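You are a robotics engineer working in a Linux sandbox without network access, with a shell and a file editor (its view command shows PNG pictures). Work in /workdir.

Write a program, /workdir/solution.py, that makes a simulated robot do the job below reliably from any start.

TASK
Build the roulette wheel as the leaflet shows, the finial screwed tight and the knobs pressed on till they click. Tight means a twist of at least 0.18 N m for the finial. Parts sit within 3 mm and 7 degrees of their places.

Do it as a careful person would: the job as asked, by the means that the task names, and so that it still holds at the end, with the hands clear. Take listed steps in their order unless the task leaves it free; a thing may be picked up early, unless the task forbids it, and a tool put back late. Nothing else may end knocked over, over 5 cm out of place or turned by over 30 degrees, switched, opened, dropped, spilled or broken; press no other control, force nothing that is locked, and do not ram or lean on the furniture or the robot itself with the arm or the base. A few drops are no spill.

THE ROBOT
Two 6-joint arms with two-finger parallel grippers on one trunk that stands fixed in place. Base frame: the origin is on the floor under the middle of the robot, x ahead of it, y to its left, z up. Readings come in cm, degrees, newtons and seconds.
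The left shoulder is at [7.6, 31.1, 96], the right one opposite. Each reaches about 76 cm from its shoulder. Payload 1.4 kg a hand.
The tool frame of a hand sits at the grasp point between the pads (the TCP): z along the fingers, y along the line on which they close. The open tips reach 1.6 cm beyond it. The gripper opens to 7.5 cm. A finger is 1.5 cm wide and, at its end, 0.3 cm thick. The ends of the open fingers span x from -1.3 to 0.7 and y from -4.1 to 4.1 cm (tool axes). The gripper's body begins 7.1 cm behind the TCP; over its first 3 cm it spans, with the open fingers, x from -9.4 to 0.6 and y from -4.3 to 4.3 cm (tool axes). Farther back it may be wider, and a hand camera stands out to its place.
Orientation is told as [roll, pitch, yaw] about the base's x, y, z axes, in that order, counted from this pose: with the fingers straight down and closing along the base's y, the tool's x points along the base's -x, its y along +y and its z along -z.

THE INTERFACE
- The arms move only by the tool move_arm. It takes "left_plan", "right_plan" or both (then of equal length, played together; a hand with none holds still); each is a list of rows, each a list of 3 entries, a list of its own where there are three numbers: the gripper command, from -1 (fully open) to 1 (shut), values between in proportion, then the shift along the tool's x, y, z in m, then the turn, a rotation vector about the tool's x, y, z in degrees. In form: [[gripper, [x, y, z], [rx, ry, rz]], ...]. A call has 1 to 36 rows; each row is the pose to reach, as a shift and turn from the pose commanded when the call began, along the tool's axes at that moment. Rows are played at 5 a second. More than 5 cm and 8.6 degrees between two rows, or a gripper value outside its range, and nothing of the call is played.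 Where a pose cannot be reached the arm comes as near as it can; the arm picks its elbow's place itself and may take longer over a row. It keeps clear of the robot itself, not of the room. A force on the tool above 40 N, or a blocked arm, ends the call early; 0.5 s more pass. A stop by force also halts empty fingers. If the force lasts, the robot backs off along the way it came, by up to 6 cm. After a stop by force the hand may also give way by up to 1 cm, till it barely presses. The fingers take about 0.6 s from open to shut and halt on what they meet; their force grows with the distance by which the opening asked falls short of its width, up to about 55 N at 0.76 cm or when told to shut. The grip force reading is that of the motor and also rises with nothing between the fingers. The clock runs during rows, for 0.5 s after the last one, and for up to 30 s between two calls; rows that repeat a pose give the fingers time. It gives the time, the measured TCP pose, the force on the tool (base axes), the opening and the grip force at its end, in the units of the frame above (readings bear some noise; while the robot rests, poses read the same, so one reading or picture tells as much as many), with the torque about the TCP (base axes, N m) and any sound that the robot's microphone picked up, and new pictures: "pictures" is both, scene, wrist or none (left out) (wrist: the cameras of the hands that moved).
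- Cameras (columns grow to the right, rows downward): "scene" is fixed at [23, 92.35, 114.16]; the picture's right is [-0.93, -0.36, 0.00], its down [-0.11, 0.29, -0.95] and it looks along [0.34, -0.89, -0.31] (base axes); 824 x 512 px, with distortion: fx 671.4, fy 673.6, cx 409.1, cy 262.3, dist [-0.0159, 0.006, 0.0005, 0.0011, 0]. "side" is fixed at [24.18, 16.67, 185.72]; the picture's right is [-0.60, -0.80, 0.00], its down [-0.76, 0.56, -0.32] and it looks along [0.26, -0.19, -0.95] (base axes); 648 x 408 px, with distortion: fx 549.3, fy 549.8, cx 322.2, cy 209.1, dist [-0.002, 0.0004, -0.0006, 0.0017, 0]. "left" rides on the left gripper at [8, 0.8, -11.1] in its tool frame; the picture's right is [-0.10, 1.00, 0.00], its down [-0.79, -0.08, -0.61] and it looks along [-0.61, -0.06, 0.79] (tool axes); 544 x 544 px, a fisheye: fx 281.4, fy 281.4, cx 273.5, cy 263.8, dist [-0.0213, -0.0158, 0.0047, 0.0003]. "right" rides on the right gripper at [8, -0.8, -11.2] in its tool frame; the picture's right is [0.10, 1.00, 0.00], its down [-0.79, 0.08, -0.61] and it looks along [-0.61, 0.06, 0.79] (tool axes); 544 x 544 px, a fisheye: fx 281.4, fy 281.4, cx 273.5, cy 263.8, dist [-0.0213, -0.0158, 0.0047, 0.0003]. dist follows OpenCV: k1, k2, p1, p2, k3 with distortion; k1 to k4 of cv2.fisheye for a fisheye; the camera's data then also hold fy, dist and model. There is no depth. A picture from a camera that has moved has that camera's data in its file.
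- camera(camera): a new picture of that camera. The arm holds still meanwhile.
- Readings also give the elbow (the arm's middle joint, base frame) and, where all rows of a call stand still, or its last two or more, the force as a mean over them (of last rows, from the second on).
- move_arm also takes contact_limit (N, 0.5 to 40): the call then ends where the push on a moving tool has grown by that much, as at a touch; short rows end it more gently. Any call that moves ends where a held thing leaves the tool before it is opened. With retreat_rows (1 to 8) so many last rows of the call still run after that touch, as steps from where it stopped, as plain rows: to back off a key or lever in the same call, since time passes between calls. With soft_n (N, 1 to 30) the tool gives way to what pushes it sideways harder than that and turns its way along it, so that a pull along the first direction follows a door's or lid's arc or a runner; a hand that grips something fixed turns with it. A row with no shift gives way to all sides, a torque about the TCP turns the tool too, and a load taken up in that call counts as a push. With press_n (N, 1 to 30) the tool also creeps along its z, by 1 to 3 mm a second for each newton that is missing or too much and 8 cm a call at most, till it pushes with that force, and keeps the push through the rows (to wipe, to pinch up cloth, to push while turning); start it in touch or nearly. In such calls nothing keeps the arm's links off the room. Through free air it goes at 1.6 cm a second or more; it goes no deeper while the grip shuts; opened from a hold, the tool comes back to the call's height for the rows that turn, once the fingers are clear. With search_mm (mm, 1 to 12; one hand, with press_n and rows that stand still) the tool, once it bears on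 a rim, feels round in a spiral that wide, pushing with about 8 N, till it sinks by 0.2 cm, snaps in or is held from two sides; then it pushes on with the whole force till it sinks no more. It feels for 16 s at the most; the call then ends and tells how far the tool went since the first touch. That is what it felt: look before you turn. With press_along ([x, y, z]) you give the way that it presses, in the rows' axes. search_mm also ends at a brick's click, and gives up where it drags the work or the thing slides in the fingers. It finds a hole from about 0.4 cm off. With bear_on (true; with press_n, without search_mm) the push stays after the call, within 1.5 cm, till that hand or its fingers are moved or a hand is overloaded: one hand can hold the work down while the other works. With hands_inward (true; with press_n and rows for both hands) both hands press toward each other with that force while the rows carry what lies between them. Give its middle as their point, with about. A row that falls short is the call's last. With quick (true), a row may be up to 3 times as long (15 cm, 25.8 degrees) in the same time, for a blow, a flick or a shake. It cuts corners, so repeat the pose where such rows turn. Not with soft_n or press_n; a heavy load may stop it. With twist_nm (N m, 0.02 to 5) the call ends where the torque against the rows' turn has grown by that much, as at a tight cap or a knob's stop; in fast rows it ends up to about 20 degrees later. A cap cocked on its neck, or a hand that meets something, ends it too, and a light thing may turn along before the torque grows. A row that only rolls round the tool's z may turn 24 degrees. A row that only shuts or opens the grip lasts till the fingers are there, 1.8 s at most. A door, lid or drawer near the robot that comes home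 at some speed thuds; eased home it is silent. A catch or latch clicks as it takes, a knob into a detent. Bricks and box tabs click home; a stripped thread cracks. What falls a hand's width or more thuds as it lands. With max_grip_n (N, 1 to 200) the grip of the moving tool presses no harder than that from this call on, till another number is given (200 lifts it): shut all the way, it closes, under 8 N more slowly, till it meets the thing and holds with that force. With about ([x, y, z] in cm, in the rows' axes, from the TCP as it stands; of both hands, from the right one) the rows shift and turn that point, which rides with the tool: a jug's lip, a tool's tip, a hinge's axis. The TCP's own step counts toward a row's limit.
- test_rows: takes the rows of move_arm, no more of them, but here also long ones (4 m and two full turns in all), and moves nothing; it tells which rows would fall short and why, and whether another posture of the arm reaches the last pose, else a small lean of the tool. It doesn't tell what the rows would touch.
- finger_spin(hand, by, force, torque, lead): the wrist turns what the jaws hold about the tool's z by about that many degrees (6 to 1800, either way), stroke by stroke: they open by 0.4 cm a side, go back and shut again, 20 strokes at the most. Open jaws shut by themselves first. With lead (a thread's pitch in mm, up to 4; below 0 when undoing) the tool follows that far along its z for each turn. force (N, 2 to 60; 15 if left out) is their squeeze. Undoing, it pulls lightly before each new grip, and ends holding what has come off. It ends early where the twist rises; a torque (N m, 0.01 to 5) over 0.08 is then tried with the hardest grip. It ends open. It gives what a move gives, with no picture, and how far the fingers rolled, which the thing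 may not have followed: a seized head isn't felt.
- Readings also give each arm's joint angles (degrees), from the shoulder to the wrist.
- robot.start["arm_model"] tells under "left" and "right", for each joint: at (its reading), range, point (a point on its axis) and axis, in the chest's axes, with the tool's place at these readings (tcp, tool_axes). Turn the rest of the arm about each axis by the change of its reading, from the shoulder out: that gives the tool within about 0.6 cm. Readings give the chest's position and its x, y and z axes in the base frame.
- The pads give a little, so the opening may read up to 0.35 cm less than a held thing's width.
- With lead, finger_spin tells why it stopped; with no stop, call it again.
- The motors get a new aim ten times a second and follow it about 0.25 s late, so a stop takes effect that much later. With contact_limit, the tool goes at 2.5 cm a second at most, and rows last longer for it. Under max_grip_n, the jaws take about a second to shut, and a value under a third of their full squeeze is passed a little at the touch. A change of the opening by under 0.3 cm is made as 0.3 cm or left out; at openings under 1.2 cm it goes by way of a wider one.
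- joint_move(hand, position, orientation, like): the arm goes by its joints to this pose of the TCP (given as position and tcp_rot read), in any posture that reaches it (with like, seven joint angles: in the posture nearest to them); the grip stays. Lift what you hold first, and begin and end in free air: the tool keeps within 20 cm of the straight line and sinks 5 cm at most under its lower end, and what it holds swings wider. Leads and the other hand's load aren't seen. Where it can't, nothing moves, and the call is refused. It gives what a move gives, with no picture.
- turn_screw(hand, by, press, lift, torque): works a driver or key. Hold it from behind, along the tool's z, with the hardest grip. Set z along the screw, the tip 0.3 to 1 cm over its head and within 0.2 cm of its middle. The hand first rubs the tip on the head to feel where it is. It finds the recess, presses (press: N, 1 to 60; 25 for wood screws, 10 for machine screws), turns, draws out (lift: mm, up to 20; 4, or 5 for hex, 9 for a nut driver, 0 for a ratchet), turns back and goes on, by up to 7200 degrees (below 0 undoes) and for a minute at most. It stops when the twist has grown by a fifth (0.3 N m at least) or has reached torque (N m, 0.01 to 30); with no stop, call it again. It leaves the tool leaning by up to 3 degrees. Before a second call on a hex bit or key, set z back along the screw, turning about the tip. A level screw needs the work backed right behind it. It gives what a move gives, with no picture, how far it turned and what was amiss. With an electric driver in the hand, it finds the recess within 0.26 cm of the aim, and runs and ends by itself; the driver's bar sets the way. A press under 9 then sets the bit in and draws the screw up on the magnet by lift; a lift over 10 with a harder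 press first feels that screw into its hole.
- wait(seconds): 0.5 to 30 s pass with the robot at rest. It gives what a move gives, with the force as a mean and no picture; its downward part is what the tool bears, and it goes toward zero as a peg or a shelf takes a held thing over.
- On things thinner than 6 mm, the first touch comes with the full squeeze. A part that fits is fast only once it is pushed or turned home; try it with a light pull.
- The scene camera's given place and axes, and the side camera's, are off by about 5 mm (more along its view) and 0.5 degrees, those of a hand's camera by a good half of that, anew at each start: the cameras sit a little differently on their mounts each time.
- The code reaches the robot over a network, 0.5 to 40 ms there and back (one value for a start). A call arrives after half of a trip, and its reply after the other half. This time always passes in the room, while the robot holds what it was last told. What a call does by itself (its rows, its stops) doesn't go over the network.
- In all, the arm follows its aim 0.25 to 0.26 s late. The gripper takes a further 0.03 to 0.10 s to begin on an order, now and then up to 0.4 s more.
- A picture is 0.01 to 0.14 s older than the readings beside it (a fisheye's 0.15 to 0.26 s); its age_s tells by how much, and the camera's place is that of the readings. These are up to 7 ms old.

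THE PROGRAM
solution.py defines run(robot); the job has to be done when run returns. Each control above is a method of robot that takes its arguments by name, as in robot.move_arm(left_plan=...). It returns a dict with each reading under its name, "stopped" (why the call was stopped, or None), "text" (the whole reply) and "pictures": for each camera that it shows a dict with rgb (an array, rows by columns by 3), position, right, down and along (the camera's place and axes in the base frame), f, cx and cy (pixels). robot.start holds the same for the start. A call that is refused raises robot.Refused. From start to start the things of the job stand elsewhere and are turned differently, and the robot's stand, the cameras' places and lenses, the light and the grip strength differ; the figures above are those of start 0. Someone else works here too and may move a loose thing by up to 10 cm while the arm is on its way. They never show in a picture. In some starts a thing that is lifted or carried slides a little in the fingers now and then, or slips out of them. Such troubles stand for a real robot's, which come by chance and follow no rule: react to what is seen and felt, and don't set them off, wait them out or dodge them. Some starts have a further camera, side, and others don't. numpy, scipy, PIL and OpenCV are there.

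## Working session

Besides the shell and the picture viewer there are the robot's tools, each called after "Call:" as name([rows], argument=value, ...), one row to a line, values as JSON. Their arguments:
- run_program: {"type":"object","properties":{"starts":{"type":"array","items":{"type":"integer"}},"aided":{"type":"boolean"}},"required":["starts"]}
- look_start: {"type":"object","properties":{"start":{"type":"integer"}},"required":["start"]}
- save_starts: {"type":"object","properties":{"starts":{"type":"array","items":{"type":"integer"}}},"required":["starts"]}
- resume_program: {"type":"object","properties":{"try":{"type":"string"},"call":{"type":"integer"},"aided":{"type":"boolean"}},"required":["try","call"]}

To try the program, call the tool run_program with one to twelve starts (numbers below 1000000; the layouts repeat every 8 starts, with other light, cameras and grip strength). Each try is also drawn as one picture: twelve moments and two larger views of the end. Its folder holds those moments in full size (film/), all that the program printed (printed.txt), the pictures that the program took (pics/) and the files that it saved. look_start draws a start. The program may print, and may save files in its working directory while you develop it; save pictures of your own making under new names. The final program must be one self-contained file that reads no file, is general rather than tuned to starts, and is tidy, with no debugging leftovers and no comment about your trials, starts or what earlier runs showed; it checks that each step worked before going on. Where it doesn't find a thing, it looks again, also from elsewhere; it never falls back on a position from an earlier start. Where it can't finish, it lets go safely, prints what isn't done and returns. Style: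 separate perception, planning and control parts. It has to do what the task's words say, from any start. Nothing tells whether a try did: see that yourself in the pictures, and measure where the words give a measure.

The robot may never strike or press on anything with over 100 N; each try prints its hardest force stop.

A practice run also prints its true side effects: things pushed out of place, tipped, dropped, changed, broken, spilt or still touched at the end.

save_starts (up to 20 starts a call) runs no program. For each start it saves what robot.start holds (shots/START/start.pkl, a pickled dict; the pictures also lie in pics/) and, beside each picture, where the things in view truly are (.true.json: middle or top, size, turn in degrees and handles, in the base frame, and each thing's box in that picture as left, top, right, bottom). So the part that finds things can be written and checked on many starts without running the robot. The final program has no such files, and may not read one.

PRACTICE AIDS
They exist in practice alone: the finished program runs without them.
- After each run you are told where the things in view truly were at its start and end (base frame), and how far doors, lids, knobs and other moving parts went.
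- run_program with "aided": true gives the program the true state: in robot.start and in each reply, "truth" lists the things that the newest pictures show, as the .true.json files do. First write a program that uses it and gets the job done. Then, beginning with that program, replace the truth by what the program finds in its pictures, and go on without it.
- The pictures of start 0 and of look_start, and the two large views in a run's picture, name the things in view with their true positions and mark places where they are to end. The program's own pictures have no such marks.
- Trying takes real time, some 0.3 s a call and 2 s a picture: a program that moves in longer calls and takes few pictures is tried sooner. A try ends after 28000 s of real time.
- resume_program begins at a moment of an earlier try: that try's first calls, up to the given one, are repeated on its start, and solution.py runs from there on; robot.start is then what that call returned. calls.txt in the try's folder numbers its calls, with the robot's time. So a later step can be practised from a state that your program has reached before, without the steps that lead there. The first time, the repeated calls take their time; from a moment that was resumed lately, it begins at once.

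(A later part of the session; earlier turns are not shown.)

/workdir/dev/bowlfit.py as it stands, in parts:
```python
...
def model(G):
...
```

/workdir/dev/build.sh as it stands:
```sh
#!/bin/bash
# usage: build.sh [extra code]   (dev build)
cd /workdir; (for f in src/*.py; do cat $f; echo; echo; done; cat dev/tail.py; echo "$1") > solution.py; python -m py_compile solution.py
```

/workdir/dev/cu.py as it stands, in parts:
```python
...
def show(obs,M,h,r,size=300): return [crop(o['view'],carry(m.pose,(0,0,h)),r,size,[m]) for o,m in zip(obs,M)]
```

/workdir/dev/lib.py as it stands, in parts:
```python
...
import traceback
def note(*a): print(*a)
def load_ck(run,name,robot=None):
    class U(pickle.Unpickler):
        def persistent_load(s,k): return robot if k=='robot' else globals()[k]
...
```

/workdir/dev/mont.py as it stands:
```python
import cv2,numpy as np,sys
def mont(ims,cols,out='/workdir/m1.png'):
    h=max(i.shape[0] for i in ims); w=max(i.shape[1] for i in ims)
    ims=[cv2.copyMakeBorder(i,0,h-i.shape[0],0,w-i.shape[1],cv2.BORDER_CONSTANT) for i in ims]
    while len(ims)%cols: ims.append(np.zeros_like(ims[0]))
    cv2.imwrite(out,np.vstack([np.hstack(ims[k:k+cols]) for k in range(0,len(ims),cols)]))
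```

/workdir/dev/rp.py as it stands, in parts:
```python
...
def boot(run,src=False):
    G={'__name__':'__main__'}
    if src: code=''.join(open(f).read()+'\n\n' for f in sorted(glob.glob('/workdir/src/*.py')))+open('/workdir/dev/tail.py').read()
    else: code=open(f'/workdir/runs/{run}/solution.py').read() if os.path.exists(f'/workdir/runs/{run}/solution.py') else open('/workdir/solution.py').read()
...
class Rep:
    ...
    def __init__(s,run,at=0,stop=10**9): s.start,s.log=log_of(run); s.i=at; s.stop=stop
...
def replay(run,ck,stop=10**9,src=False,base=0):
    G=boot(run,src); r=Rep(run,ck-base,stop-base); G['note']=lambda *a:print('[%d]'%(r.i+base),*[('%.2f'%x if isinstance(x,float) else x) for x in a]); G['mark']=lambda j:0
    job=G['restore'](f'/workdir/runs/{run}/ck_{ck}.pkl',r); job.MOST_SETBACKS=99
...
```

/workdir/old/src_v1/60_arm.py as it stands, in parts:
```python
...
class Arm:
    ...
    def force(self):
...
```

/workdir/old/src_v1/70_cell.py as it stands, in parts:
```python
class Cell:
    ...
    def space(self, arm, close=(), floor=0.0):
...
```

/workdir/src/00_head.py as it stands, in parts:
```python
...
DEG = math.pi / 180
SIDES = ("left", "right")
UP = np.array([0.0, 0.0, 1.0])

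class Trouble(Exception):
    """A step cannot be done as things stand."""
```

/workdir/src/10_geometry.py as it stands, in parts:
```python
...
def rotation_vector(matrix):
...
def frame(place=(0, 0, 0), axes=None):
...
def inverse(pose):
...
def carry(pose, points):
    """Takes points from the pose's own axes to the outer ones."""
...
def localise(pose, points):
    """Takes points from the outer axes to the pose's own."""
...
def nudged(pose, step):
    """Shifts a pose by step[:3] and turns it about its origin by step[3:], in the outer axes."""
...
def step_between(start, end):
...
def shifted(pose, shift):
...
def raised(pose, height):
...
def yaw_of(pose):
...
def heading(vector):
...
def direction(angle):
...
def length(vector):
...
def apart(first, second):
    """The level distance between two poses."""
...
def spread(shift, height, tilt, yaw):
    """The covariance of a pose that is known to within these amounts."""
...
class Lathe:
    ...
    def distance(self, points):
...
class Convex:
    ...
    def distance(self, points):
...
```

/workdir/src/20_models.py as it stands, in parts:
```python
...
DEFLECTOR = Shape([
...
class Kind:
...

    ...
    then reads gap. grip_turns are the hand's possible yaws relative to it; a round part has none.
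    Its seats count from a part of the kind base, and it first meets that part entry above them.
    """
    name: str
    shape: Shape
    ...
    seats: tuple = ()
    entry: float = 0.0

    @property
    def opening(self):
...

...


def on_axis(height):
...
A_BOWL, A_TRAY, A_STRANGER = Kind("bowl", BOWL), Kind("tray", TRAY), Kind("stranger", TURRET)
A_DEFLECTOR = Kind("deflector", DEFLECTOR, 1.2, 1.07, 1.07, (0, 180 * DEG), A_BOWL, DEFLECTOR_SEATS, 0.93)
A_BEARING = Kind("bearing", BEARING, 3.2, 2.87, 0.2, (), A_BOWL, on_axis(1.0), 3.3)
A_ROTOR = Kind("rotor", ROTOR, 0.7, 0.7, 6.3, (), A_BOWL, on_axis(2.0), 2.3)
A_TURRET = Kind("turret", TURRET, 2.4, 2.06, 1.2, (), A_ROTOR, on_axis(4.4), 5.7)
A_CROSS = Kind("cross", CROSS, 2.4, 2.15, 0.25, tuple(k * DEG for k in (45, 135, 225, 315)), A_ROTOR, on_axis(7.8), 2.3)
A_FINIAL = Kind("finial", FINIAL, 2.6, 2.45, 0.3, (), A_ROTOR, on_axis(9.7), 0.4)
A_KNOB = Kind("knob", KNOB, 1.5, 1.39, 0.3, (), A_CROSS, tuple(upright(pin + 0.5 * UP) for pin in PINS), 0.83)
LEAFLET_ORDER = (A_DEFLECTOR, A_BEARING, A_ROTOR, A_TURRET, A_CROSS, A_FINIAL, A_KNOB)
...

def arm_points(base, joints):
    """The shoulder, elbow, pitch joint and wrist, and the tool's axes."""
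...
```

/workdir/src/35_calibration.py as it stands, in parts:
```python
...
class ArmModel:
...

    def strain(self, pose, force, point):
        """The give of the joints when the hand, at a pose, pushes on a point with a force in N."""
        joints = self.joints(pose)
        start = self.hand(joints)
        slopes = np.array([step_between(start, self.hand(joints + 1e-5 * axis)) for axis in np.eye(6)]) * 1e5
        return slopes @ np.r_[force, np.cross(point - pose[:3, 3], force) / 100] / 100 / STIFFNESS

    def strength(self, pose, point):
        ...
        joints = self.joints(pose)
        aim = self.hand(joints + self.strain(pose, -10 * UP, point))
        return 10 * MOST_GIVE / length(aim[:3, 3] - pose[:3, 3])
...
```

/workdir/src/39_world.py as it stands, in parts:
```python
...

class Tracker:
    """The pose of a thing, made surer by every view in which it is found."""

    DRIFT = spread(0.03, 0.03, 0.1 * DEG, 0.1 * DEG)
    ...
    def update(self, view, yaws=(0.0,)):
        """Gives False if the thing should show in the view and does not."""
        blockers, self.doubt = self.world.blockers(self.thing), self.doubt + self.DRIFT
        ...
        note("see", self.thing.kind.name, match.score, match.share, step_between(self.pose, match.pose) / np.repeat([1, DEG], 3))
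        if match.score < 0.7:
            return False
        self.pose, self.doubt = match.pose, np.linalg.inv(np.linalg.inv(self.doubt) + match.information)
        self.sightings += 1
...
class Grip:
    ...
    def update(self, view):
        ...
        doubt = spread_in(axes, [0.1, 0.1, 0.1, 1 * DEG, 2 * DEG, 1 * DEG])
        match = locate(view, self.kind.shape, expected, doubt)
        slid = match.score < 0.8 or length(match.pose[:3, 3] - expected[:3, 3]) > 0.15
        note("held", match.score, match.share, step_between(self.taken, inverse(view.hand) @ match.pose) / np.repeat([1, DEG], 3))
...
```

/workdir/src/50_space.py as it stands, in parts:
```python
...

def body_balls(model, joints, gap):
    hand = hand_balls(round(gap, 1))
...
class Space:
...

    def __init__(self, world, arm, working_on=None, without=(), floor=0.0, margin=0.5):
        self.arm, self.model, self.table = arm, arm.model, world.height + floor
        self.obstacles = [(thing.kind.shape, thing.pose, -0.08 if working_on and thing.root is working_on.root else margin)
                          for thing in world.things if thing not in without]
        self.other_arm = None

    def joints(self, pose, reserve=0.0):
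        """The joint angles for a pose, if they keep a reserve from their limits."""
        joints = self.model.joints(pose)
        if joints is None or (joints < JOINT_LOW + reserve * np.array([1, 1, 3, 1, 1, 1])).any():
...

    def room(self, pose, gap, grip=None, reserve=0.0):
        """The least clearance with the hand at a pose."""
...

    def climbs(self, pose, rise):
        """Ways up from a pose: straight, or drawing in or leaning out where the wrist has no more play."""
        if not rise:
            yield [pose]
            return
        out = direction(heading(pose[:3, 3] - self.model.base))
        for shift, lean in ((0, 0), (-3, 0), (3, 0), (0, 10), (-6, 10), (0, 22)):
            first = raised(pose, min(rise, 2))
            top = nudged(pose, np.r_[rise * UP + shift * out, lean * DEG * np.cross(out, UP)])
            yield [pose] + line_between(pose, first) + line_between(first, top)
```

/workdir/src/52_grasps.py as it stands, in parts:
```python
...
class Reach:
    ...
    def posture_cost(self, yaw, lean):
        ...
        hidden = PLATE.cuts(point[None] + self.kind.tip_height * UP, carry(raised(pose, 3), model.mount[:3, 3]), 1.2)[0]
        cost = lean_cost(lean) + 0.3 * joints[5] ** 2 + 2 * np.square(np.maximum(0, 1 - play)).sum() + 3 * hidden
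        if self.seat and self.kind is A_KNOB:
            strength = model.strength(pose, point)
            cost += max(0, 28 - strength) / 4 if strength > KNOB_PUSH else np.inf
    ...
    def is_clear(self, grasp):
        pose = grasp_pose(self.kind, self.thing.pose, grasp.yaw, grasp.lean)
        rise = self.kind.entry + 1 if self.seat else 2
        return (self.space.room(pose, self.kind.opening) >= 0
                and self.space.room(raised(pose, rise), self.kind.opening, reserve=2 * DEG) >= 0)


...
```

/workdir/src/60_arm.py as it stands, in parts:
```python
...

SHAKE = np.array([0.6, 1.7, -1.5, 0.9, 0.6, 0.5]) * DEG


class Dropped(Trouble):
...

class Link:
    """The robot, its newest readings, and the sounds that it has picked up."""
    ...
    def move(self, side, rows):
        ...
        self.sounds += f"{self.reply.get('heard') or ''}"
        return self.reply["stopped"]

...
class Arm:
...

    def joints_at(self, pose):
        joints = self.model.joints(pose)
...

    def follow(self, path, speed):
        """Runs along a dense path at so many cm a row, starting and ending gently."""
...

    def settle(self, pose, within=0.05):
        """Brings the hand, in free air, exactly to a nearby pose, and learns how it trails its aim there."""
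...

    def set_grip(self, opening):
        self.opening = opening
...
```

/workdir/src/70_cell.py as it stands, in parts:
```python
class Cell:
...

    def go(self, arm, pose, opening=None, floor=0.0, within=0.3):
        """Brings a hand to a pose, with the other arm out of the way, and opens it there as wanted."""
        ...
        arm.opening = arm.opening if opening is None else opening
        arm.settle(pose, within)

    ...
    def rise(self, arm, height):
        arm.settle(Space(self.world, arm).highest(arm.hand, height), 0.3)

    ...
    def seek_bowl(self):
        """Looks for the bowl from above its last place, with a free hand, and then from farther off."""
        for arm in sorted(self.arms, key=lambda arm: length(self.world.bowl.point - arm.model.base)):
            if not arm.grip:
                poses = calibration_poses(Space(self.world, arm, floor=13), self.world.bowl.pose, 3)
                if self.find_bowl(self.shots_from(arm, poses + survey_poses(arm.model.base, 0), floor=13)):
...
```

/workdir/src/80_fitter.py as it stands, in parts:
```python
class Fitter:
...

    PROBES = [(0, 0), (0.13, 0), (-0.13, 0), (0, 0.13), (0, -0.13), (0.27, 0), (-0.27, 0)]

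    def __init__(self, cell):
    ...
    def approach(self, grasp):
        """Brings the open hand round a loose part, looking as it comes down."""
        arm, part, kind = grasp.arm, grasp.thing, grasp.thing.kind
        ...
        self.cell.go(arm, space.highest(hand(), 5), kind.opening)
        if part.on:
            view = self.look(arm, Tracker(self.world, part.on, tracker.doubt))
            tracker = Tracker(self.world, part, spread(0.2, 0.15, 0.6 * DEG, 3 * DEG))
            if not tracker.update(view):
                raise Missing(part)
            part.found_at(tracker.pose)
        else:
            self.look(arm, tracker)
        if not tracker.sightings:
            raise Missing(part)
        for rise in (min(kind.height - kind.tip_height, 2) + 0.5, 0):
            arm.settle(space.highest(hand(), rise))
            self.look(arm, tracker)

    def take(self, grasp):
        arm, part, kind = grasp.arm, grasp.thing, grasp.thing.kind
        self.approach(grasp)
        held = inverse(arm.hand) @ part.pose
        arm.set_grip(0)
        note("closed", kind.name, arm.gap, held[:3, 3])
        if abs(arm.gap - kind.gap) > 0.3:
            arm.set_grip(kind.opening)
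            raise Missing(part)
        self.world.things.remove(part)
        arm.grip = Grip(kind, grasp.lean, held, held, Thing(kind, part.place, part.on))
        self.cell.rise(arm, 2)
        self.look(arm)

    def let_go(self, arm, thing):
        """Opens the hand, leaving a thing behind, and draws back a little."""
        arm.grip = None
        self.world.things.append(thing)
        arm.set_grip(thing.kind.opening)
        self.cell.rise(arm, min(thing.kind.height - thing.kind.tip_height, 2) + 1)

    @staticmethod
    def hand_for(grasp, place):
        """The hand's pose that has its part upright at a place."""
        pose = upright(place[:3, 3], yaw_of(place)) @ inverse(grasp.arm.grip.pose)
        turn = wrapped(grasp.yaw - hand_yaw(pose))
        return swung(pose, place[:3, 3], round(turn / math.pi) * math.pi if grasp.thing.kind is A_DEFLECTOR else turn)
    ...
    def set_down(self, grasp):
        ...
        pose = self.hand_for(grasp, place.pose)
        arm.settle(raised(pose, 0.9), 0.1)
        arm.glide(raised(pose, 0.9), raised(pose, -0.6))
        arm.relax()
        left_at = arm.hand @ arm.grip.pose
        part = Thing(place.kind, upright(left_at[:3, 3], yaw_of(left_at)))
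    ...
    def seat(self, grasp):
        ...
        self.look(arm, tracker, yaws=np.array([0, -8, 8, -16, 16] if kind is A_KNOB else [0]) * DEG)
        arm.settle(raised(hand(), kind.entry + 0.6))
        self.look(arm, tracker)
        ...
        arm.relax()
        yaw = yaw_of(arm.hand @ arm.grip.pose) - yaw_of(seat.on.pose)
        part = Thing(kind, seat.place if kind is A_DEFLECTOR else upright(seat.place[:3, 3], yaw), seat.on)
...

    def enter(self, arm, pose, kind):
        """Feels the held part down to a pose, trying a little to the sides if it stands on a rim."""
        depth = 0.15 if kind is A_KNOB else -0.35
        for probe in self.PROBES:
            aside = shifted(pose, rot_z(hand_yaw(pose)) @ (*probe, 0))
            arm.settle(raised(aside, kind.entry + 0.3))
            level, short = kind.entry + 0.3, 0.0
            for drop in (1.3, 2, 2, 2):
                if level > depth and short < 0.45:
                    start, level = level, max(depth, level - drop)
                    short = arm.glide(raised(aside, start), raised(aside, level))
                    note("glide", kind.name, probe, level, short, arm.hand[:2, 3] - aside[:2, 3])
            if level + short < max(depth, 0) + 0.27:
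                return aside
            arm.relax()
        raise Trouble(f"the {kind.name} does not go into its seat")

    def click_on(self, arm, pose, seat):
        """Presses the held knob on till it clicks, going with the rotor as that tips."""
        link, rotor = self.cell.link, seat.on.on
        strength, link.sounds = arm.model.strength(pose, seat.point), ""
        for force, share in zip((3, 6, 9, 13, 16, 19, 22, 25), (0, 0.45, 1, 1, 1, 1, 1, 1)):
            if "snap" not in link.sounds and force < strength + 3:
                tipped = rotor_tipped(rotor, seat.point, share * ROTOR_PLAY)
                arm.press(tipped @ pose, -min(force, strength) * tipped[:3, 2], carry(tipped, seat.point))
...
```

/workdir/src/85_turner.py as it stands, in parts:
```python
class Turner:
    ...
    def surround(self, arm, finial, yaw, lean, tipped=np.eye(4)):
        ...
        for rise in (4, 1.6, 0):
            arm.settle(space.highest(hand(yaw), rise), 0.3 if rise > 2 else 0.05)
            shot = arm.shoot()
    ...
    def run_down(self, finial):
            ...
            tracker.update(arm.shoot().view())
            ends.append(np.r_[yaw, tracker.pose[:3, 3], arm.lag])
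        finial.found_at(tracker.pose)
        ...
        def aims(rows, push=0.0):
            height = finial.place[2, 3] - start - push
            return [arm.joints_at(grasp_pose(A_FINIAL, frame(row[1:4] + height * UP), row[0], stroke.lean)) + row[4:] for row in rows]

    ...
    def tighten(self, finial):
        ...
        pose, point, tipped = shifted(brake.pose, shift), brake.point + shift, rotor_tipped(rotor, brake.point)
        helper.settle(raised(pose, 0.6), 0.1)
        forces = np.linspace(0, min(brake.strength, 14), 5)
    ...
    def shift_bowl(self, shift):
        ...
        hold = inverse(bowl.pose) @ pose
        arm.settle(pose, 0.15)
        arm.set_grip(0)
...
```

```bash
cd /workdir; cp -r src old/src_039; python - <<'E'
import re
def sub(path, old, new, count=1):
    s=open(path).read()
    assert old in s, (path, old)
    open(path,'w').write(s.replace(old,new,count))

# ---- models
p='src/20_models.py'
sub(p,'''    Its seats count from a part of the kind base, and it first meets that part entry above them.
    """''','''    Its seats count from a part of the kind base, and it first meets that part entry above them.
    Its weight is in N.
    """''')
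sub(p,"    entry: float = 0.0\n","    entry: float = 0.0\n    weight: float = 0.0\n")
sub(p,"A_BOWL, DEFLECTOR_SEATS, 0.93)","A_BOWL, DEFLECTOR_SEATS, 0.93, 0.1)")
sub(p,"on_axis(1.0), 3.3)","on_axis(1.0), 3.3, 0.4)")
sub(p,"on_axis(2.0), 2.3)","on_axis(2.0), 2.3, 4.6)")
sub(p,"on_axis(4.4), 5.7)","on_axis(4.4), 5.7, 0.7)")
sub(p,"on_axis(7.8), 2.3)","on_axis(7.8), 2.3, 0.6)")
sub(p,"on_axis(9.7), 0.4)","on_axis(9.7), 0.4, 0.5)")
sub(p,"for pin in PINS), 0.83)","for pin in PINS), 0.83, 0.05)")
sub(p,'''def arm_points(base, joints):''','''def plate_gap(reading):
    """How far the robot takes a hand to be from its shoulder plate; it reckons with open fingers."""
    balls = hand_balls(OPEN)
    return (PLATE.distance(carry(reading, balls[:, :3])) - balls[:, 3]).min() if reading[0, 3] < 34 else np.inf


def arm_points(base, joints):''')
sub('src/00_head.py','UP = np.array([0.0, 0.0, 1.0])','AHEAD, UP = np.array([1.0, 0.0, 0.0]), np.array([0.0, 0.0, 1.0])')

# ---- calibration
p='src/35_calibration.py'
sub(p,'''    def strain(self, pose, force, point):
        """The give of the joints when the hand, at a pose, pushes on a point with a force in N."""
        joints = self.joints(pose)
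        start = self.hand(joints)
        slopes = np.array([step_between(start, self.hand(joints + 1e-5 * axis)) for axis in np.eye(6)]) * 1e5
        return slopes @ np.r_[force, np.cross(point - pose[:3, 3], force) / 100] / 100 / STIFFNESS
''','''    def strain(self, joints, force, point):
        """The give of the joints when the hand pushes on a point with a force in N."""
        pose = self.hand(joints)
        slopes = np.array([step_between(pose, self.hand(joints + 1e-5 * axis)) for axis in np.eye(6)]) * 1e5
        return slopes @ np.r_[force, np.cross(point - pose[:3, 3], force)] / 100 / STIFFNESS
''')
sub(p,"self.strain(pose, -10 * UP, point)","self.strain(joints, -10 * UP, point)")
E
git -C /workdir status 2>/dev/null | head -1; grep -n "def strain" -A8 old/src_039/35_calibration.py; grep -n "strain" dev/*.py | head
```

```text
32:    def strain(self, pose, force, point):
33-        """The give of the joints when the hand, at a pose, pushes on a point with a force in N."""
34-        joints = self.joints(pose)
35-        start = self.hand(joints)
36-        slopes = np.array([step_between(start, self.hand(joints + 1e-5 * axis)) for axis in np.eye(6)]) * 1e5
37-        return slopes @ np.r_[force, np.cross(point - pose[:3, 3], force) / 100] / 100 / STIFFNESS
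38-
39-    def strength(self, pose, point):
40-        """How hard the hand can press down on a point before the robot takes the arm for blocked."""
dev/a5.py:12:            s=self.model.strain(self.hand,UP,(self.hand@self.grip.pose)[:3,3]+UP); d=step_between(self.hand,self.model.hand(self.joints+s))
dev/exp2.py:71:    q=arm.aim_for(Q)+arm.strain(Q,F,pt,twist); q0=joints_for(arm.model.base,arm.aim); return arm.play(list(np.linspace(q0,q,n+1))[1:]+quiver([q]*4,s,0))
dev/exp2.py:85:            q=helper.model.joints(P); s=helper.strain(P,-UP,p); d=step_between(tool_pose(helper.model.base,q),tool_pose(helper.model.base,q+s))
```

```bash
cd /workdir; python - <<'E'
def sub(path, old, new, count=1):
    s=open(path).read()
    assert old in s, (path, old)
    open(path,'w').write(s.replace(old,new,count))
def between(path, a, b, new):
    s=open(path).read()
    i=s.index(a); j=s.index(b,i) if b else len(s)
    open(path,'w').write(s[:i]+new+s[j:])

p='src/50_space.py'
between(p,'    def __init__(self, world, arm, working_on','    def joints(self, pose','''    def __init__(self, world, arm, working_on=None, without=(), floor=0.0, margin=0.5):
        self.arm, self.model, self.floor = arm, arm.model, world.height + floor
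        self.table = min(world.height, working_on.root.point[2]) if working_on else world.height
        self.floor = self.table + floor
        self.obstacles = [(thing.kind.shape, thing.pose, -0.08 if working_on and thing.root is working_on.root else margin)
                          for thing in world.things if thing not in without]
        self.other_arm = None

''')
sub(p,"self.arm, self.model, self.floor = arm, arm.model, world.height + floor","self.arm, self.model = arm, arm.model")
between(p,'    def room(self, pose','    def climbs(','''    def rooms(self, pose, gap, grip=None, reserve=0.0):
        """The clearances, with the hand at a pose, from things, from the plate and from the floor that it keeps to."""
        joints = self.joints(pose, reserve)
        if joints is None:
            return np.full(3, -np.inf)
        balls = body_balls(self.model, joints, gap)
        load = carry(pose @ grip.pose, grip.kind.shape.corners) if grip else np.zeros((0, 3))
        centres, radii = np.vstack([balls[:, :3], load]), np.r_[balls[:, 3], np.zeros(len(load))]
        lowest = (centres[:, 2] - radii).min()
        least = min(3.0, lowest - self.table)
        for shape, place, margin in self.obstacles:
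            if length(place[:3, 3] - pose[:3, 3]) < shape.extent + 22:
                local = localise(place, centres)
                near = np.linalg.norm(local, axis=1) - radii < shape.extent + least + margin
                if near.any():
                    least = min(least, (shape.distance(local[near]) - radii[near]).min() - margin)
        if self.other_arm is not None:
            least = min(least, ball_gap(balls[balls[:, 3] > 0.3], self.other_arm) - 1)
        plate = min((PLATE.distance(centres) - radii).min(), plate_gap(tool_pose(self.model.base, joints)) - 0.5)
        return np.array([least, plate, lowest - self.floor])

    def room(self, pose, gap, grip=None, reserve=0.0):
        return self.rooms(pose, gap, grip, reserve).min()

    def highest(self, pose, rise):
        """A pose raised by as much of a rise as the joints allow, and set ahead as far as the plate demands."""
        for height in np.arange(rise, 0.5, -0.25):
            for ahead in np.arange(0, 1.2 * height, 0.2):
                moved = shifted(pose, height * UP + ahead * AHEAD)
                joints = self.joints(moved, 1.5 * DEG)
                if joints is None:
                    break
                if plate_gap(tool_pose(self.model.base, joints)) > 0.5 + 0.1 * height:
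                    return moved
        return raised(pose, min(rise, 0.5))

    def route(self, start, end, gap, grip=None):
        """A way that rises, swings over and comes down, high enough to pass over small things."""
        other = self.arm.other
        self.other_arm = body_balls(other.model, other.joints, other.gap)
        reserve = 0.0 if self.joints(start) is not None else -3 * DEG
        ends = [(pose, self.rooms(pose, gap, grip, reserve)) for pose in (start, end)]
        if (ends[1][1] < (-0.6, -0.2, -np.inf)).any():
            raise Trouble("a place cannot be got at")

        def free(path, wanted):
            """Near an end that is itself tight, a way may be about as tight."""
            return all((self.rooms(pose, gap, grip, reserve) >= np.min(
                [[wanted] * 3] + [rooms - 0.25 + 0.25 * apart(pose, tight) for tight, rooms in ends], axis=0)).all()
                for pose in path[::-1])

        def high(pose):
            return (pose @ grip.pose)[2, 3] > self.floor + 4.4 if grip else pose[2, 3] > self.floor + 8.5

        for wanted, any_height in ((1.5, apart(start, end) < 4), (1.5, True), (0.8, True), (0.3, True)):
            ups, downs = ([next((path for path in self.climbs(pose, rise)
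                                 if (any_height or high(path[-1])) and free(path, wanted)), None)
                           for rise in (0, 2, 4, 7, 11, 16)] for pose in (start, end))
            pairs = [(up, down) for up in ups for down in downs if up and down]
            for up, down in sorted(pairs, key=lambda pair: pair[0][-1][2, 3] + pair[1][-1][2, 3]):
                over = arc_between(self.model.base, up[-1], down[-1])
                if free(over[::5], wanted) and free(over, wanted):
                    return up[1:] + over + down[-2::-1]
        raise Trouble("there is no free way for the arm")

''')
between(p,'    def climbs(',None,'''    def climbs(self, pose, rise):
        """Ways up from a pose: straight, or drawing in or leaning out where the wrist has no more play."""
        if not rise:
            yield [pose]
            return
        out, first = direction(heading(pose[:3, 3] - self.model.base)), self.highest(pose, min(rise, 2))
        for shift, lean in ((0 * out, 0), (-3 * out, 0), (3 * out, 0), (3 * AHEAD, 0), (0 * out, 10), (-6 * out, 10), (0 * out, 22)):
            top = nudged(pose, np.r_[rise * UP + shift, lean * DEG * np.cross(out, UP)])
            yield [pose] + line_between(pose, first) + line_between(first, top)
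''')

p='src/52_grasps.py'
sub(p,'''        cost = lean_cost(lean) + 0.3 * joints[5] ** 2 + 2 * np.square(np.maximum(0, 1 - play)).sum() + 3 * hidden
''','''        cost = lean_cost(lean) + 0.3 * joints[5] ** 2 + 2 * np.square(np.maximum(0, 1 - play)).sum() + 3 * hidden
        cost += (max(0, -joints[2] - 30 * DEG) / (20 * DEG)) ** 2
''')
sub(p,'''        rise = self.kind.entry + 1 if self.seat else 2
        return (self.space.room(pose, self.kind.opening) >= 0
                and self.space.room(raised(pose, rise), self.kind.opening, reserve=2 * DEG) >= 0)
''','''        if self.space.room(pose, self.kind.opening) < 0:
            return False
        above = raised(pose, self.kind.entry + 1) if self.seat else self.space.highest(pose, 2)
        _, aside, _ = localise(pose, above[:3, 3])
        return (above[2, 3] > pose[2, 3] + 1.3 and abs(aside) < 0.35
                and self.space.room(above, self.kind.opening, reserve=2 * DEG) >= 0)
''')

p='src/60_arm.py'
sub(p,"SHAKE = np.array([0.6, 1.7, -1.5, 0.9, 0.6, 0.5]) * DEG\n","SHAKE = np.array([0.6, 1.7, -1.5, 0.9, 0.6, 0.5]) * DEG\nSCATTER = np.array([0.25, 0.25, 0.6, 1 * DEG, 1 * DEG, 1 * DEG])\n")
sub(p,'''class Link:''','''def off_plate(reading):
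    """An aim, moved ahead or up just so far that the robot does not hold the hand back from its plate."""
    moves = (shifted(reading, step * way) for step in np.arange(0, 3, 0.1) for way in (AHEAD, UP))
    return next((moved for moved in moves if plate_gap(moved) > 0.3), reading)


class Link:''')
sub(p,'''        return self.reply["stopped"]''','''        return self.reply["stopped"] or ("out of reach" if "out of reach" in self.reply["text"] else None)''')
between(p,'    def joints_at(self','    def follow(','''    def aim_for(self, pose, force=0 * UP, point=None):
        """The joint angles to aim at for the hand to be at a pose, bearing its load and pushing on a point."""
        joints = self.model.joints(nudged(pose, self.lag))
        if joints is None:
            raise Trouble("a place is out of reach")
        push = self.model.strain(joints, force, pose[:3, 3] if point is None else point) if force.any() else 0
        return joints + self.burden(joints) + push

    def burden(self, joints):
        """The give of the joints under what the hand holds."""
        if not self.grip:
            return 0
        return self.model.strain(joints, self.grip.kind.weight * UP, (self.model.hand(joints) @ self.grip.pose)[:3, 3])

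    def play(self, aims):
        """Plays rows of joint angles."""
        poses, self.parked = [self.aim], False
        for joints in aims:
            poses += line_between(poses[-1], off_plate(tool_pose(self.model.base, joints)), 4.9, 8.4 * DEG)
        for first in range(1, len(poses), 36):
            batch = poses[first:first + 36]
            steps = [inverse(self.aim) @ pose for pose in batch]
            stop = self.link.move(self.side, [[1 - 2 * self.opening / OPEN, (step[:3, 3] / 100).tolist(),
                                               (rotation_vector(step[:3, :3]) / DEG).tolist()] for step in steps])
            self.aim = reading_of(self.link.reply, self.side) if stop else batch[-1]
            if self.grip and self.gap < 0.4 * self.grip.kind.gap:
                name, self.grip = self.grip.kind.name, None
                raise Dropped(f"the {name} slipped out of the fingers")
            if stop:
                raise Trouble(f"the {self.side} arm was stopped: {stop}")

''')
between(p,'    def settle(','    def set_grip(','''    def settle(self, pose, level=0.15, height=0.15):
        """Brings the hand, in free air, to a nearby pose within some limits, and learns how it trails its aim."""
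        for _ in range(6):
            self.play(self.paced(line_between(self.hand, pose), 1.5) + quiver([self.aim_for(pose)] * 10, 1.0, 0.0))
            miss = step_between(self.hand, pose)
            note("settle", self.side, self.grip and self.grip.kind.name, self.joints[2] / DEG, miss[:3], self.lag[:3], quiet=True)
            self.lag = np.clip(self.lag + miss - 0.7 * np.clip(miss, -SCATTER, SCATTER), -3 * SCATTER, 3 * SCATTER)
            if length(miss[:2]) < level and abs(miss[2]) < height:
                break

    def feel(self, path, push, point):
        """Goes along a path with a quiver, pushing down on a point with a force that grows to push."""
        forces = np.minimum(np.arange(1, len(path) + 1) / 4, 1) * push
        aims = [self.aim_for(pose, -force * UP, point) for pose, force in zip(path, forces)]
        self.play(quiver(aims, 0.8, 0.6) + quiver(aims[-1:] * 5, 0.5, 0.0))

    def press(self, pose, force, point):
        """Stays at a pose while pushing on a point with a force."""
        aim = self.aim_for(pose, force, point)
        self.play(list(np.linspace(joints_for(self.model.base, self.aim), aim, 4))[1:] + quiver([aim] * 4, 0.4, 0.0))

    def relax(self):
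        """Stops pushing on anything."""
        self.play(list(np.linspace(joints_for(self.model.base, self.aim), self.joints + self.burden(self.joints), 4))[1:])

''')

p='src/70_cell.py'
sub(p,"floor=0.0, within=0.3):","floor=0.0, within=0.6):")
sub(p,"arm.settle(pose, within)","arm.settle(pose, within, within)")
sub(p,"height), 0.3)","height), 0.6, 0.6)")
sub(p,'''        for arm in sorted(self.arms, key=lambda arm: length(self.world.bowl.point - arm.model.base)):
            if not arm.grip:
''','''        for arm in sorted(self.arms, key=lambda arm: length(self.world.bowl.point - arm.model.base)):
            if not arm.grip:
''')

p='src/39_world.py'
sub(p,'''        match = locate(view, self.kind.shape, expected, doubt)
        slid =''','''        if Outline(view, self.kind.shape, expected).share < 0.15:
            return True
        match = locate(view, self.kind.shape, expected, doubt)
        slid =''')
sub(p,'''        """Gives False if the thing should show in the view and does not."""''','''        """Gives False if the thing should show in the view and does not; a faint match only bears out earlier ones."""''')
sub(p,'''        if match.score < 0.7:
            return False
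        self.pose, self.doubt''','''        if match.score < 0.7:
            return self.sightings > 0 and match.score > 0.52
        self.pose, self.doubt''')

p='src/80_fitter.py'
sub(p,"    PROBES = [(0, 0), (0.13, 0), (-0.13, 0), (0, 0.13), (0, -0.13), (0.27, 0), (-0.27, 0)]\n",
"    RUBS = ((0.1, 0.3, 1.0), (0.3, 0.5, 1.0), (0.5, 0.7, 1.0), (0.7, 0.2, 2.0), (0.3, 0.9, 3.0))\n")
sub(p,'''        """Brings the open hand round a loose part, looking as it comes down."""''','''        """Brings the open hand round a loose part, looking as it comes down; gives the pose that it should have."""''')
between(p,'''        if part.on:
            view = self.look''','    @staticmethod','''        if part.on:
            view = self.look(arm, Tracker(self.world, part.on, tracker.doubt))
            self.world.check_tray(view, part)
            tracker = Tracker(self.world, part, spread(0.2, 0.15, 0.6 * DEG, 3 * DEG))
            if not tracker.update(view):
                raise Missing(part)
            part.found_at(tracker.pose)
        else:
            self.look(arm, tracker)
        if not tracker.sightings:
            raise Missing(part)
        arm.settle(space.highest(hand(), min(kind.height - kind.tip_height, 2) + 0.5), 0.25, 0.4)
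        self.look(arm, tracker)
        arm.settle(hand())
        self.look(arm, tracker)
        return hand()

    def take(self, grasp):
        """Closes the hand on a loose part and lifts it; a grip that is not as it should be is taken anew."""
        arm, part, kind = grasp.arm, grasp.thing, grasp.thing.kind
        for allowed in (0.3, 0.4, 0.6):
            wanted = self.approach(grasp)
            arm.set_grip(0)
            note("closed", kind.name, arm.gap, step_between(wanted, arm.hand)[:3])
            if abs(arm.gap - kind.gap) < 0.3 and abs(arm.hand[2, 3] - wanted[2, 3]) < allowed:
                break
            arm.set_grip(kind.opening)
        else:
            raise Missing(part)
        held = inverse(arm.hand) @ part.pose
        held[1, 3] = 0
        self.world.things.remove(part)
        arm.grip = Grip(kind, grasp.lean, held, held, Thing(kind, part.place, part.on))
        self.cell.rise(arm, 2)
        self.look(arm)

    def let_go(self, arm, thing):
        """Opens the hand, leaving a thing behind, and draws back a little."""
        arm.grip = None
        self.world.things.append(thing)
        arm.relax()
        arm.set_grip(thing.kind.opening)
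        self.cell.rise(arm, min(thing.kind.height - thing.kind.tip_height, 2) + 1)

''')
between(p,'''        arm.settle(raised(pose, 0.9), 0.1)''','''        left_at =''','''        arm.settle(raised(pose, 0.9), 0.2, 0.3)
        arm.feel(line_between(raised(pose, 0.9), raised(pose, -0.6), 0.17), 0, place.point)
''')
sub(p,"arm.settle(raised(hand(), kind.entry + 0.6))","arm.settle(raised(hand(), kind.entry + 0.7), 0.15, 0.3)")
sub(p,'''        arm.relax()
        yaw = yaw_of(arm.hand @''','''        yaw = yaw_of(arm.hand @''')
between(p,'    def enter(','    def click_on(','''    def enter(self, arm, pose, kind):
        """Feels the held part down to a pose; where it stands on a rim or jams, it is rubbed round till it sinks."""
        point, rubs = (pose @ arm.grip.pose)[:3, 3], list(self.RUBS)
        arm.settle(raised(pose, kind.entry + 0.45), 0.1, 0.3)
        arm.feel(line_between(raised(pose, kind.entry + 0.45), raised(pose, kind.entry - 0.5), 0.12), 0, point)
        before = np.inf
        while (height := arm.hand[2, 3] - pose[2, 3]) > 0.27:
            note("enter", kind.name, height, arm.hand[:2, 3] - pose[:2, 3], len(rubs))
            if height < kind.entry - 0.6:
                pose = shifted(pose, (arm.hand[:3, 3] - pose[:3, 3]) * (1, 1, 0))
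            if height < min(before - 0.25, kind.entry - 0.3):
                arm.feel(line_between(raised(pose, height), raised(pose, max(height - 1.5, -0.1)), 0.17), 1.0, point)
            elif rubs:
                first, last, push = rubs.pop(0)
                arm.feel(spiral(raised(pose, height - 0.2), first, last), push, point)
            elif height < 0.45:
                break
            else:
                raise Trouble(f"the {kind.name} does not go into its seat")
            before = height
        note("entered", kind.name, height, arm.hand[:2, 3] - pose[:2, 3], len(rubs))
        return shifted(pose, (arm.hand[:3, 3] - pose[:3, 3]) * (1, 1, 0))

''')
sub('src/50_space.py','def body_balls(','''def spiral(centre, first, last):
    """Level poses that go twice round a centre, from one radius to another, and come back to it."""
    radii = np.r_[first / 2, np.linspace(first, last, 26), last / 2, 0, 0]
    return [shifted(centre, radius * direction(k * 28 * DEG)) for k, radius in enumerate(radii)]


def body_balls(''')
sub('src/39_world.py','''

class Tracker:''','''
    def check_tray(self, view, wanted):
        """If more deflectors are listed than can be left, strikes off those, but for one, that a view does not show."""
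        listed = self.loose(A_DEFLECTOR)
        for part in listed if len(listed) > self.still_to_fit().count(A_DEFLECTOR) else ():
            match = locate(view, DEFLECTOR, part.pose, spread(0.2, 0.15, 0.6 * DEG, 3 * DEG), self.blockers(part))
            note("hole", match.score, match.share)
            if part is not wanted and part.on is wanted.on and match.share > 0.7 and match.score < 0.55:
                self.things.remove(part)


class Tracker:''')

p='src/85_turner.py'
sub(p,"arm.settle(space.highest(hand(yaw), rise), 0.3 if rise > 2 else 0.05)","arm.settle(space.highest(hand(yaw), rise), 0.12 + 0.1 * rise, 0.15 + 0.1 * rise)")
sub(p,"ends.append(np.r_[yaw, tracker.pose[:3, 3], arm.lag])","ends.append(np.r_[yaw, tracker.pose[:3, 3]])")
sub(p,"arm.joints_at(grasp_pose(A_FINIAL, frame(row[1:4] + height * UP), row[0], stroke.lean)) + row[4:] for row in rows]","arm.aim_for(grasp_pose(A_FINIAL, frame(row[1:] + height * UP), row[0], stroke.lean)) for row in rows]")
sub(p,"helper.settle(raised(pose, 0.6), 0.1)","helper.settle(raised(pose, 0.7), 0.2, 0.3)")
sub(p,"arm.settle(pose, 0.15)","arm.settle(pose, 0.25, 0.25)")

sub('dev/tail.py','''def note(*a):
    s=' '.join(('%.2f'%x if isinstance(x,float) else str(x)) for x in a)
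    with open('notes.txt','a')''','''def note(*a,quiet=False):
    s=' '.join(('%.2f'%x if isinstance(x,float) else str(x)) for x in a)
    with open('quiet.txt' if quiet else 'notes.txt','a')''')
sub('dev/tail.py','MORE=6','MORE=10')
sub('dev/rp.py',"G['note']=lambda *a:","G['note']=lambda *a,quiet=False:quiet or ")
E
grep -n "note=\|def note" dev/lib.py dev/t10.py; cat dev/t10.py; grep -n "glide\|joints_at\|plate_room" src/*.py
```

```text
dev/lib.py:22:def note(*a): print(*a)
dev/t10.py:4:    M,shots,B=load_survey(r); W=World(); W.bowl=Thing(A_BOWL,B); W.height=B[2,3]; W.things=[W.bowl]; n=note; note=lambda *a:0; W.take_stock(shots)
dev/t10.py:34:    print(' '.join(out)); note=n
exec(open('lib.py').read())
class FA: pass
for r in ['038_start104','038_start105','038_start106','038_start109','038_start110','038_start111']:
    M,shots,B=load_survey(r); W=World(); W.bowl=Thing(A_BOWL,B); W.height=B[2,3]; W.things=[W.bowl]; n=note; note=lambda *a:0; W.take_stock(shots)
    A=[FA(),FA()]
    for a,m,o,s in zip(A,M,A[::-1],SIDES): a.model=m; a.other=o; a.side=s; a.grip=None
    print('==',r,B[:2,3],len(W.things)); shifts=0
    def shift(awk,turns):
        t=time.time(); s=plan_shift(W,A,awk,turns)
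        print('  shift',s and (s.arm.side,s.goal[:2,3],round((yaw_of(s.goal)-yaw_of(W.bowl.pose))/DEG)),'%.1fs'%(time.time()-t))
        if s: W.bowl.place=s.goal
        return s
    out=[]
    while W.still_to_fit():
        k=W.still_to_fit()[0]; t=time.time()
        if k is not A_DEFLECTOR and not middle_is_handy(W,A) and shift(middle_awkwardness(A[0]),np.array([0,-15,15])*DEG): continue
        if k is A_KNOB:
            f=W.fitted(A_FINIAL)[0]
            if not W.finial_tight:
                s=plan_stroke(W,A,f,130*DEG); f.place=upright(9*UP); s2=plan_stroke(W,A,f,100*DEG); b=plan_brakes(W,s2,f); W.finial_tight=True
                out.append('[stroke %s l%.0f %.0f brakes %d %.1fN %.1fs]'%(s.arm.side[0],s.lean/DEG,s.span/DEG,len(b),b[0].strength if b else 0,time.time()-t)); t=time.time()
            a=plan_spin(W,A)
            if a: c=W.fitted(A_CROSS)[0]; c.place=swung(c.place,c.place[:3,3],-a); out.append('spin%.0f'%(a/DEG)); continue
        p=plan_carry(W,A,k,.5)
        if k is A_DEFLECTOR and p.cost>FAIR_COST and shift(slots_awkwardness(A[1],W.open_seats(k)),np.arange(-60,61,15)*DEG): continue
        if p.cost==np.inf: out.append('tight'); p=plan_carry(W,A,k,0)
        if p.cost==np.inf:
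            out.append('NO '+k.name)
            for th in W.loose(k)+W.open_seats(k): R=Reach(W,A[1],th,0); print('   ',th.point[:2],round(yaw_of(th.pose)/DEG),[round(l/DEG) for l in sorted(LEANS) if R[l].cost<9e9],'posture',[round(l/DEG) for l in sorted(LEANS) if min(R.posture_cost(y,l) for y in R.yaws)<9e9])
            break
        out.append('%s%s %s l%.0f c%.1f %.0fs;'%(k.name[:3],'' if p.put.thing.on else '*',p.take.arm.side[0],p.take.lean/DEG,p.cost,time.time()-t))
        W.things.remove(p.take.thing); W.things.append(Thing(k,p.put.thing.place,p.put.thing.on))
        if len(out)>40: break
    print(' '.join(out)); note=n
```

```bash
cd /workdir; python - <<'E'
def sub(path, old, new, count=1):
    s=open(path).read()
    assert old in s, (path, old)
    open(path,'w').write(s.replace(old,new,count))
p='src/50_space.py'
sub(p,"ends = [(pose, self.rooms(pose, gap, grip, reserve)) for pose in (start, end)]\n        if (ends[1][1] < (-0.6, -0.2, -np.inf)).any():",
"ends = [(start, np.nan_to_num(self.rooms(start, gap, grip, reserve), neginf=0)), (end, self.rooms(end, gap, grip))]\n        if (ends[1][1] < (-0.6, -0.2, -np.inf)).any():")
sub(p,"and free(path, wanted)), None)","and free(path[1:], wanted)), None)")
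E
sed -i 's/def note(\*a): print/def note(*a,quiet=False): print/' dev/lib.py; sed -i 's/note=lambda \*a:0/note=lambda *a,**k:0/' dev/t10.py; cd dev; time python t10.py 2>&1 | cut -c1-700
```

```text
== 038_start104 [59.73  3.06] 20
  shift ('right', array([50.73, -0.94]), 60) 0.2s
  shift ('right', array([50.73, -0.94]), 60) 0.3s
  shift ('right', array([50.73,  7.06]), 0) 0.5s
def r l30 c2.7 0s; def r l25 c2.3 0s; def r l15 c1.2 0s; def r l40 c5.3 0s; def r l10 c0.8 0s; def r l10 c0.7 0s; def r l25 c2.1 0s; def r l10 c1.0 0s; bea l l10 c0.2 0s; rot r l35 c3.0 0s; tur l l15 c0.3 0s; cro l l30 c2.3 0s; fin l l15 c0.5 0s; [stroke l l20 130 brakes 31 10.8N 1.8s] kno l l10 c1.4 1s; kno l l10 c1.7 1s; spin145 kno l l15 c2.5 1s; spin90 kno* l l45 c6.7 1s; kno l l5 c1.1 1s;
== 038_start105 [46.65  4.4 ] 20
  shift ('right', array([42.65, -4.6 ]), 60) 0.3s
def r l40 c4.8 1s; def r l45 c5.1 0s; def r l25 c1.6 0s; def r l10 c1.0 0s; def r l15 c1.4 0s; def r l25 c2.3 0s; def r l35 c3.4 0s; def r l45 c5.2 0s; bea r l-5 c4.9 1s; rot r l50 c6.2 0s; tur r l10 c0.0 0s; cro l l15 c0.5 0s; fin r l10 c0.0 0s; [stroke r l10 130 brakes 37 14.1N 4.4s] kno l l10 c1.3 3s; kno l l10 c2.2 3s; kno r l-5 c6.0 2s; spin161 kno* l l-15 c7.7 1s; kno r l10 c0.2 0s;
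== 038_start106 [ 34.12 -31.46] 20
def r l10 c1.1 0s; def r l10 c0.8 0s; def r l10 c0.6 0s; def r l10 c0.5 0s; def r l10 c0.2 0s; def r l10 c0.2 0s; def r l10 c0.2 0s; def r l10 c0.3 0s; bea r l-5 c4.5 1s; rot r l10 c0.0 0s; tur r l10 c0.0 0s; cro r l10 c0.0 0s; fin r l-5 c4.5 1s; [stroke r l10 130 brakes 27 9.4N 1.7s] kno r l10 c0.0 1s; kno r l10 c0.0 0s; kno r l15 c0.3 0s; kno r l0 c0.7 0s;
== 038_start109 [ 32.66 -30.06] 21
  shift ('right', array([ 32.66, -30.06]), -60) 0.3s
def r l10 c0.8 0s; def r l10 c0.7 0s; def r l10 c0.7 0s; def r l10 c0.3 0s; def r l10 c0.3 0s; def r l10 c0.3 0s; def r l10 c0.3 0s; def r l10 c0.4 0s; bea r l10 c0.0 0s; rot r l10 c0.0 0s; tur r l10 c0.2 0s; cro r l10 c0.1 0s; fin r l-20 c3.7 1s; [stroke r l10 130 brakes 19 9.8N 2.6s] kno r l10 c0.0 2s; kno r l10 c0.0 2s; kno r l15 c0.7 1s; kno r l-20 c7.0 2s;
== 038_start110 [46.75  4.91] 20
  shift ('right', array([41.75, -4.09]), 60) 0.3s
def r l45 c5.3 0s; def r l45 c5.1 0s; def r l25 c1.7 0s; def r l10 c0.8 0s; def r l20 c1.1 0s; def r l10 c0.8 0s; def r l20 c1.3 0s; def r l25 c2.2 0s; bea r l-5 c1.6 0s; rot r l50 c5.8 0s; tur r l10 c0.0 0s; cro l l15 c0.4 0s; fin r l-5 c5.0 1s; [stroke r l10 130 brakes 36 14.3N 3.9s] kno r l10 c1.1 4s; kno l l-5 c3.3 3s; kno r l-5 c5.6 3s; kno* l l-5 c8.7 2s; kno r l10 c2.0 1s;
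== 038_start111 [ 33.12 -31.05] 20
  shift ('right', array([ 33.12, -31.05]), -45) 0.3s
def r l10 c0.7 0s; def r l10 c0.5 0s; def r l10 c0.5 0s; def r l10 c0.1 0s; def r l10 c0.1 0s; def r l10 c0.1 0s; def r l10 c0.1 0s; def r l10 c0.2 0s; bea r l-5 c4.4 1s; rot r l10 c0.0 0s; tur r l10 c0.0 0s; cro r l10 c0.1 0s; fin r l-5 c4.5 1s; [stroke r l10 130 brakes 27 9.6N 2.3s] kno r l10 c0.0 0s; kno r l10 c0.0 0s; kno r l10 c0.0 0s; kno r l10 c0.0 0s;
real	1m44.073s
user	1m42.123s
sys	0m1.517s
```

```bash
cd /workdir; dev/build.sh
```

```text
(no output)
```

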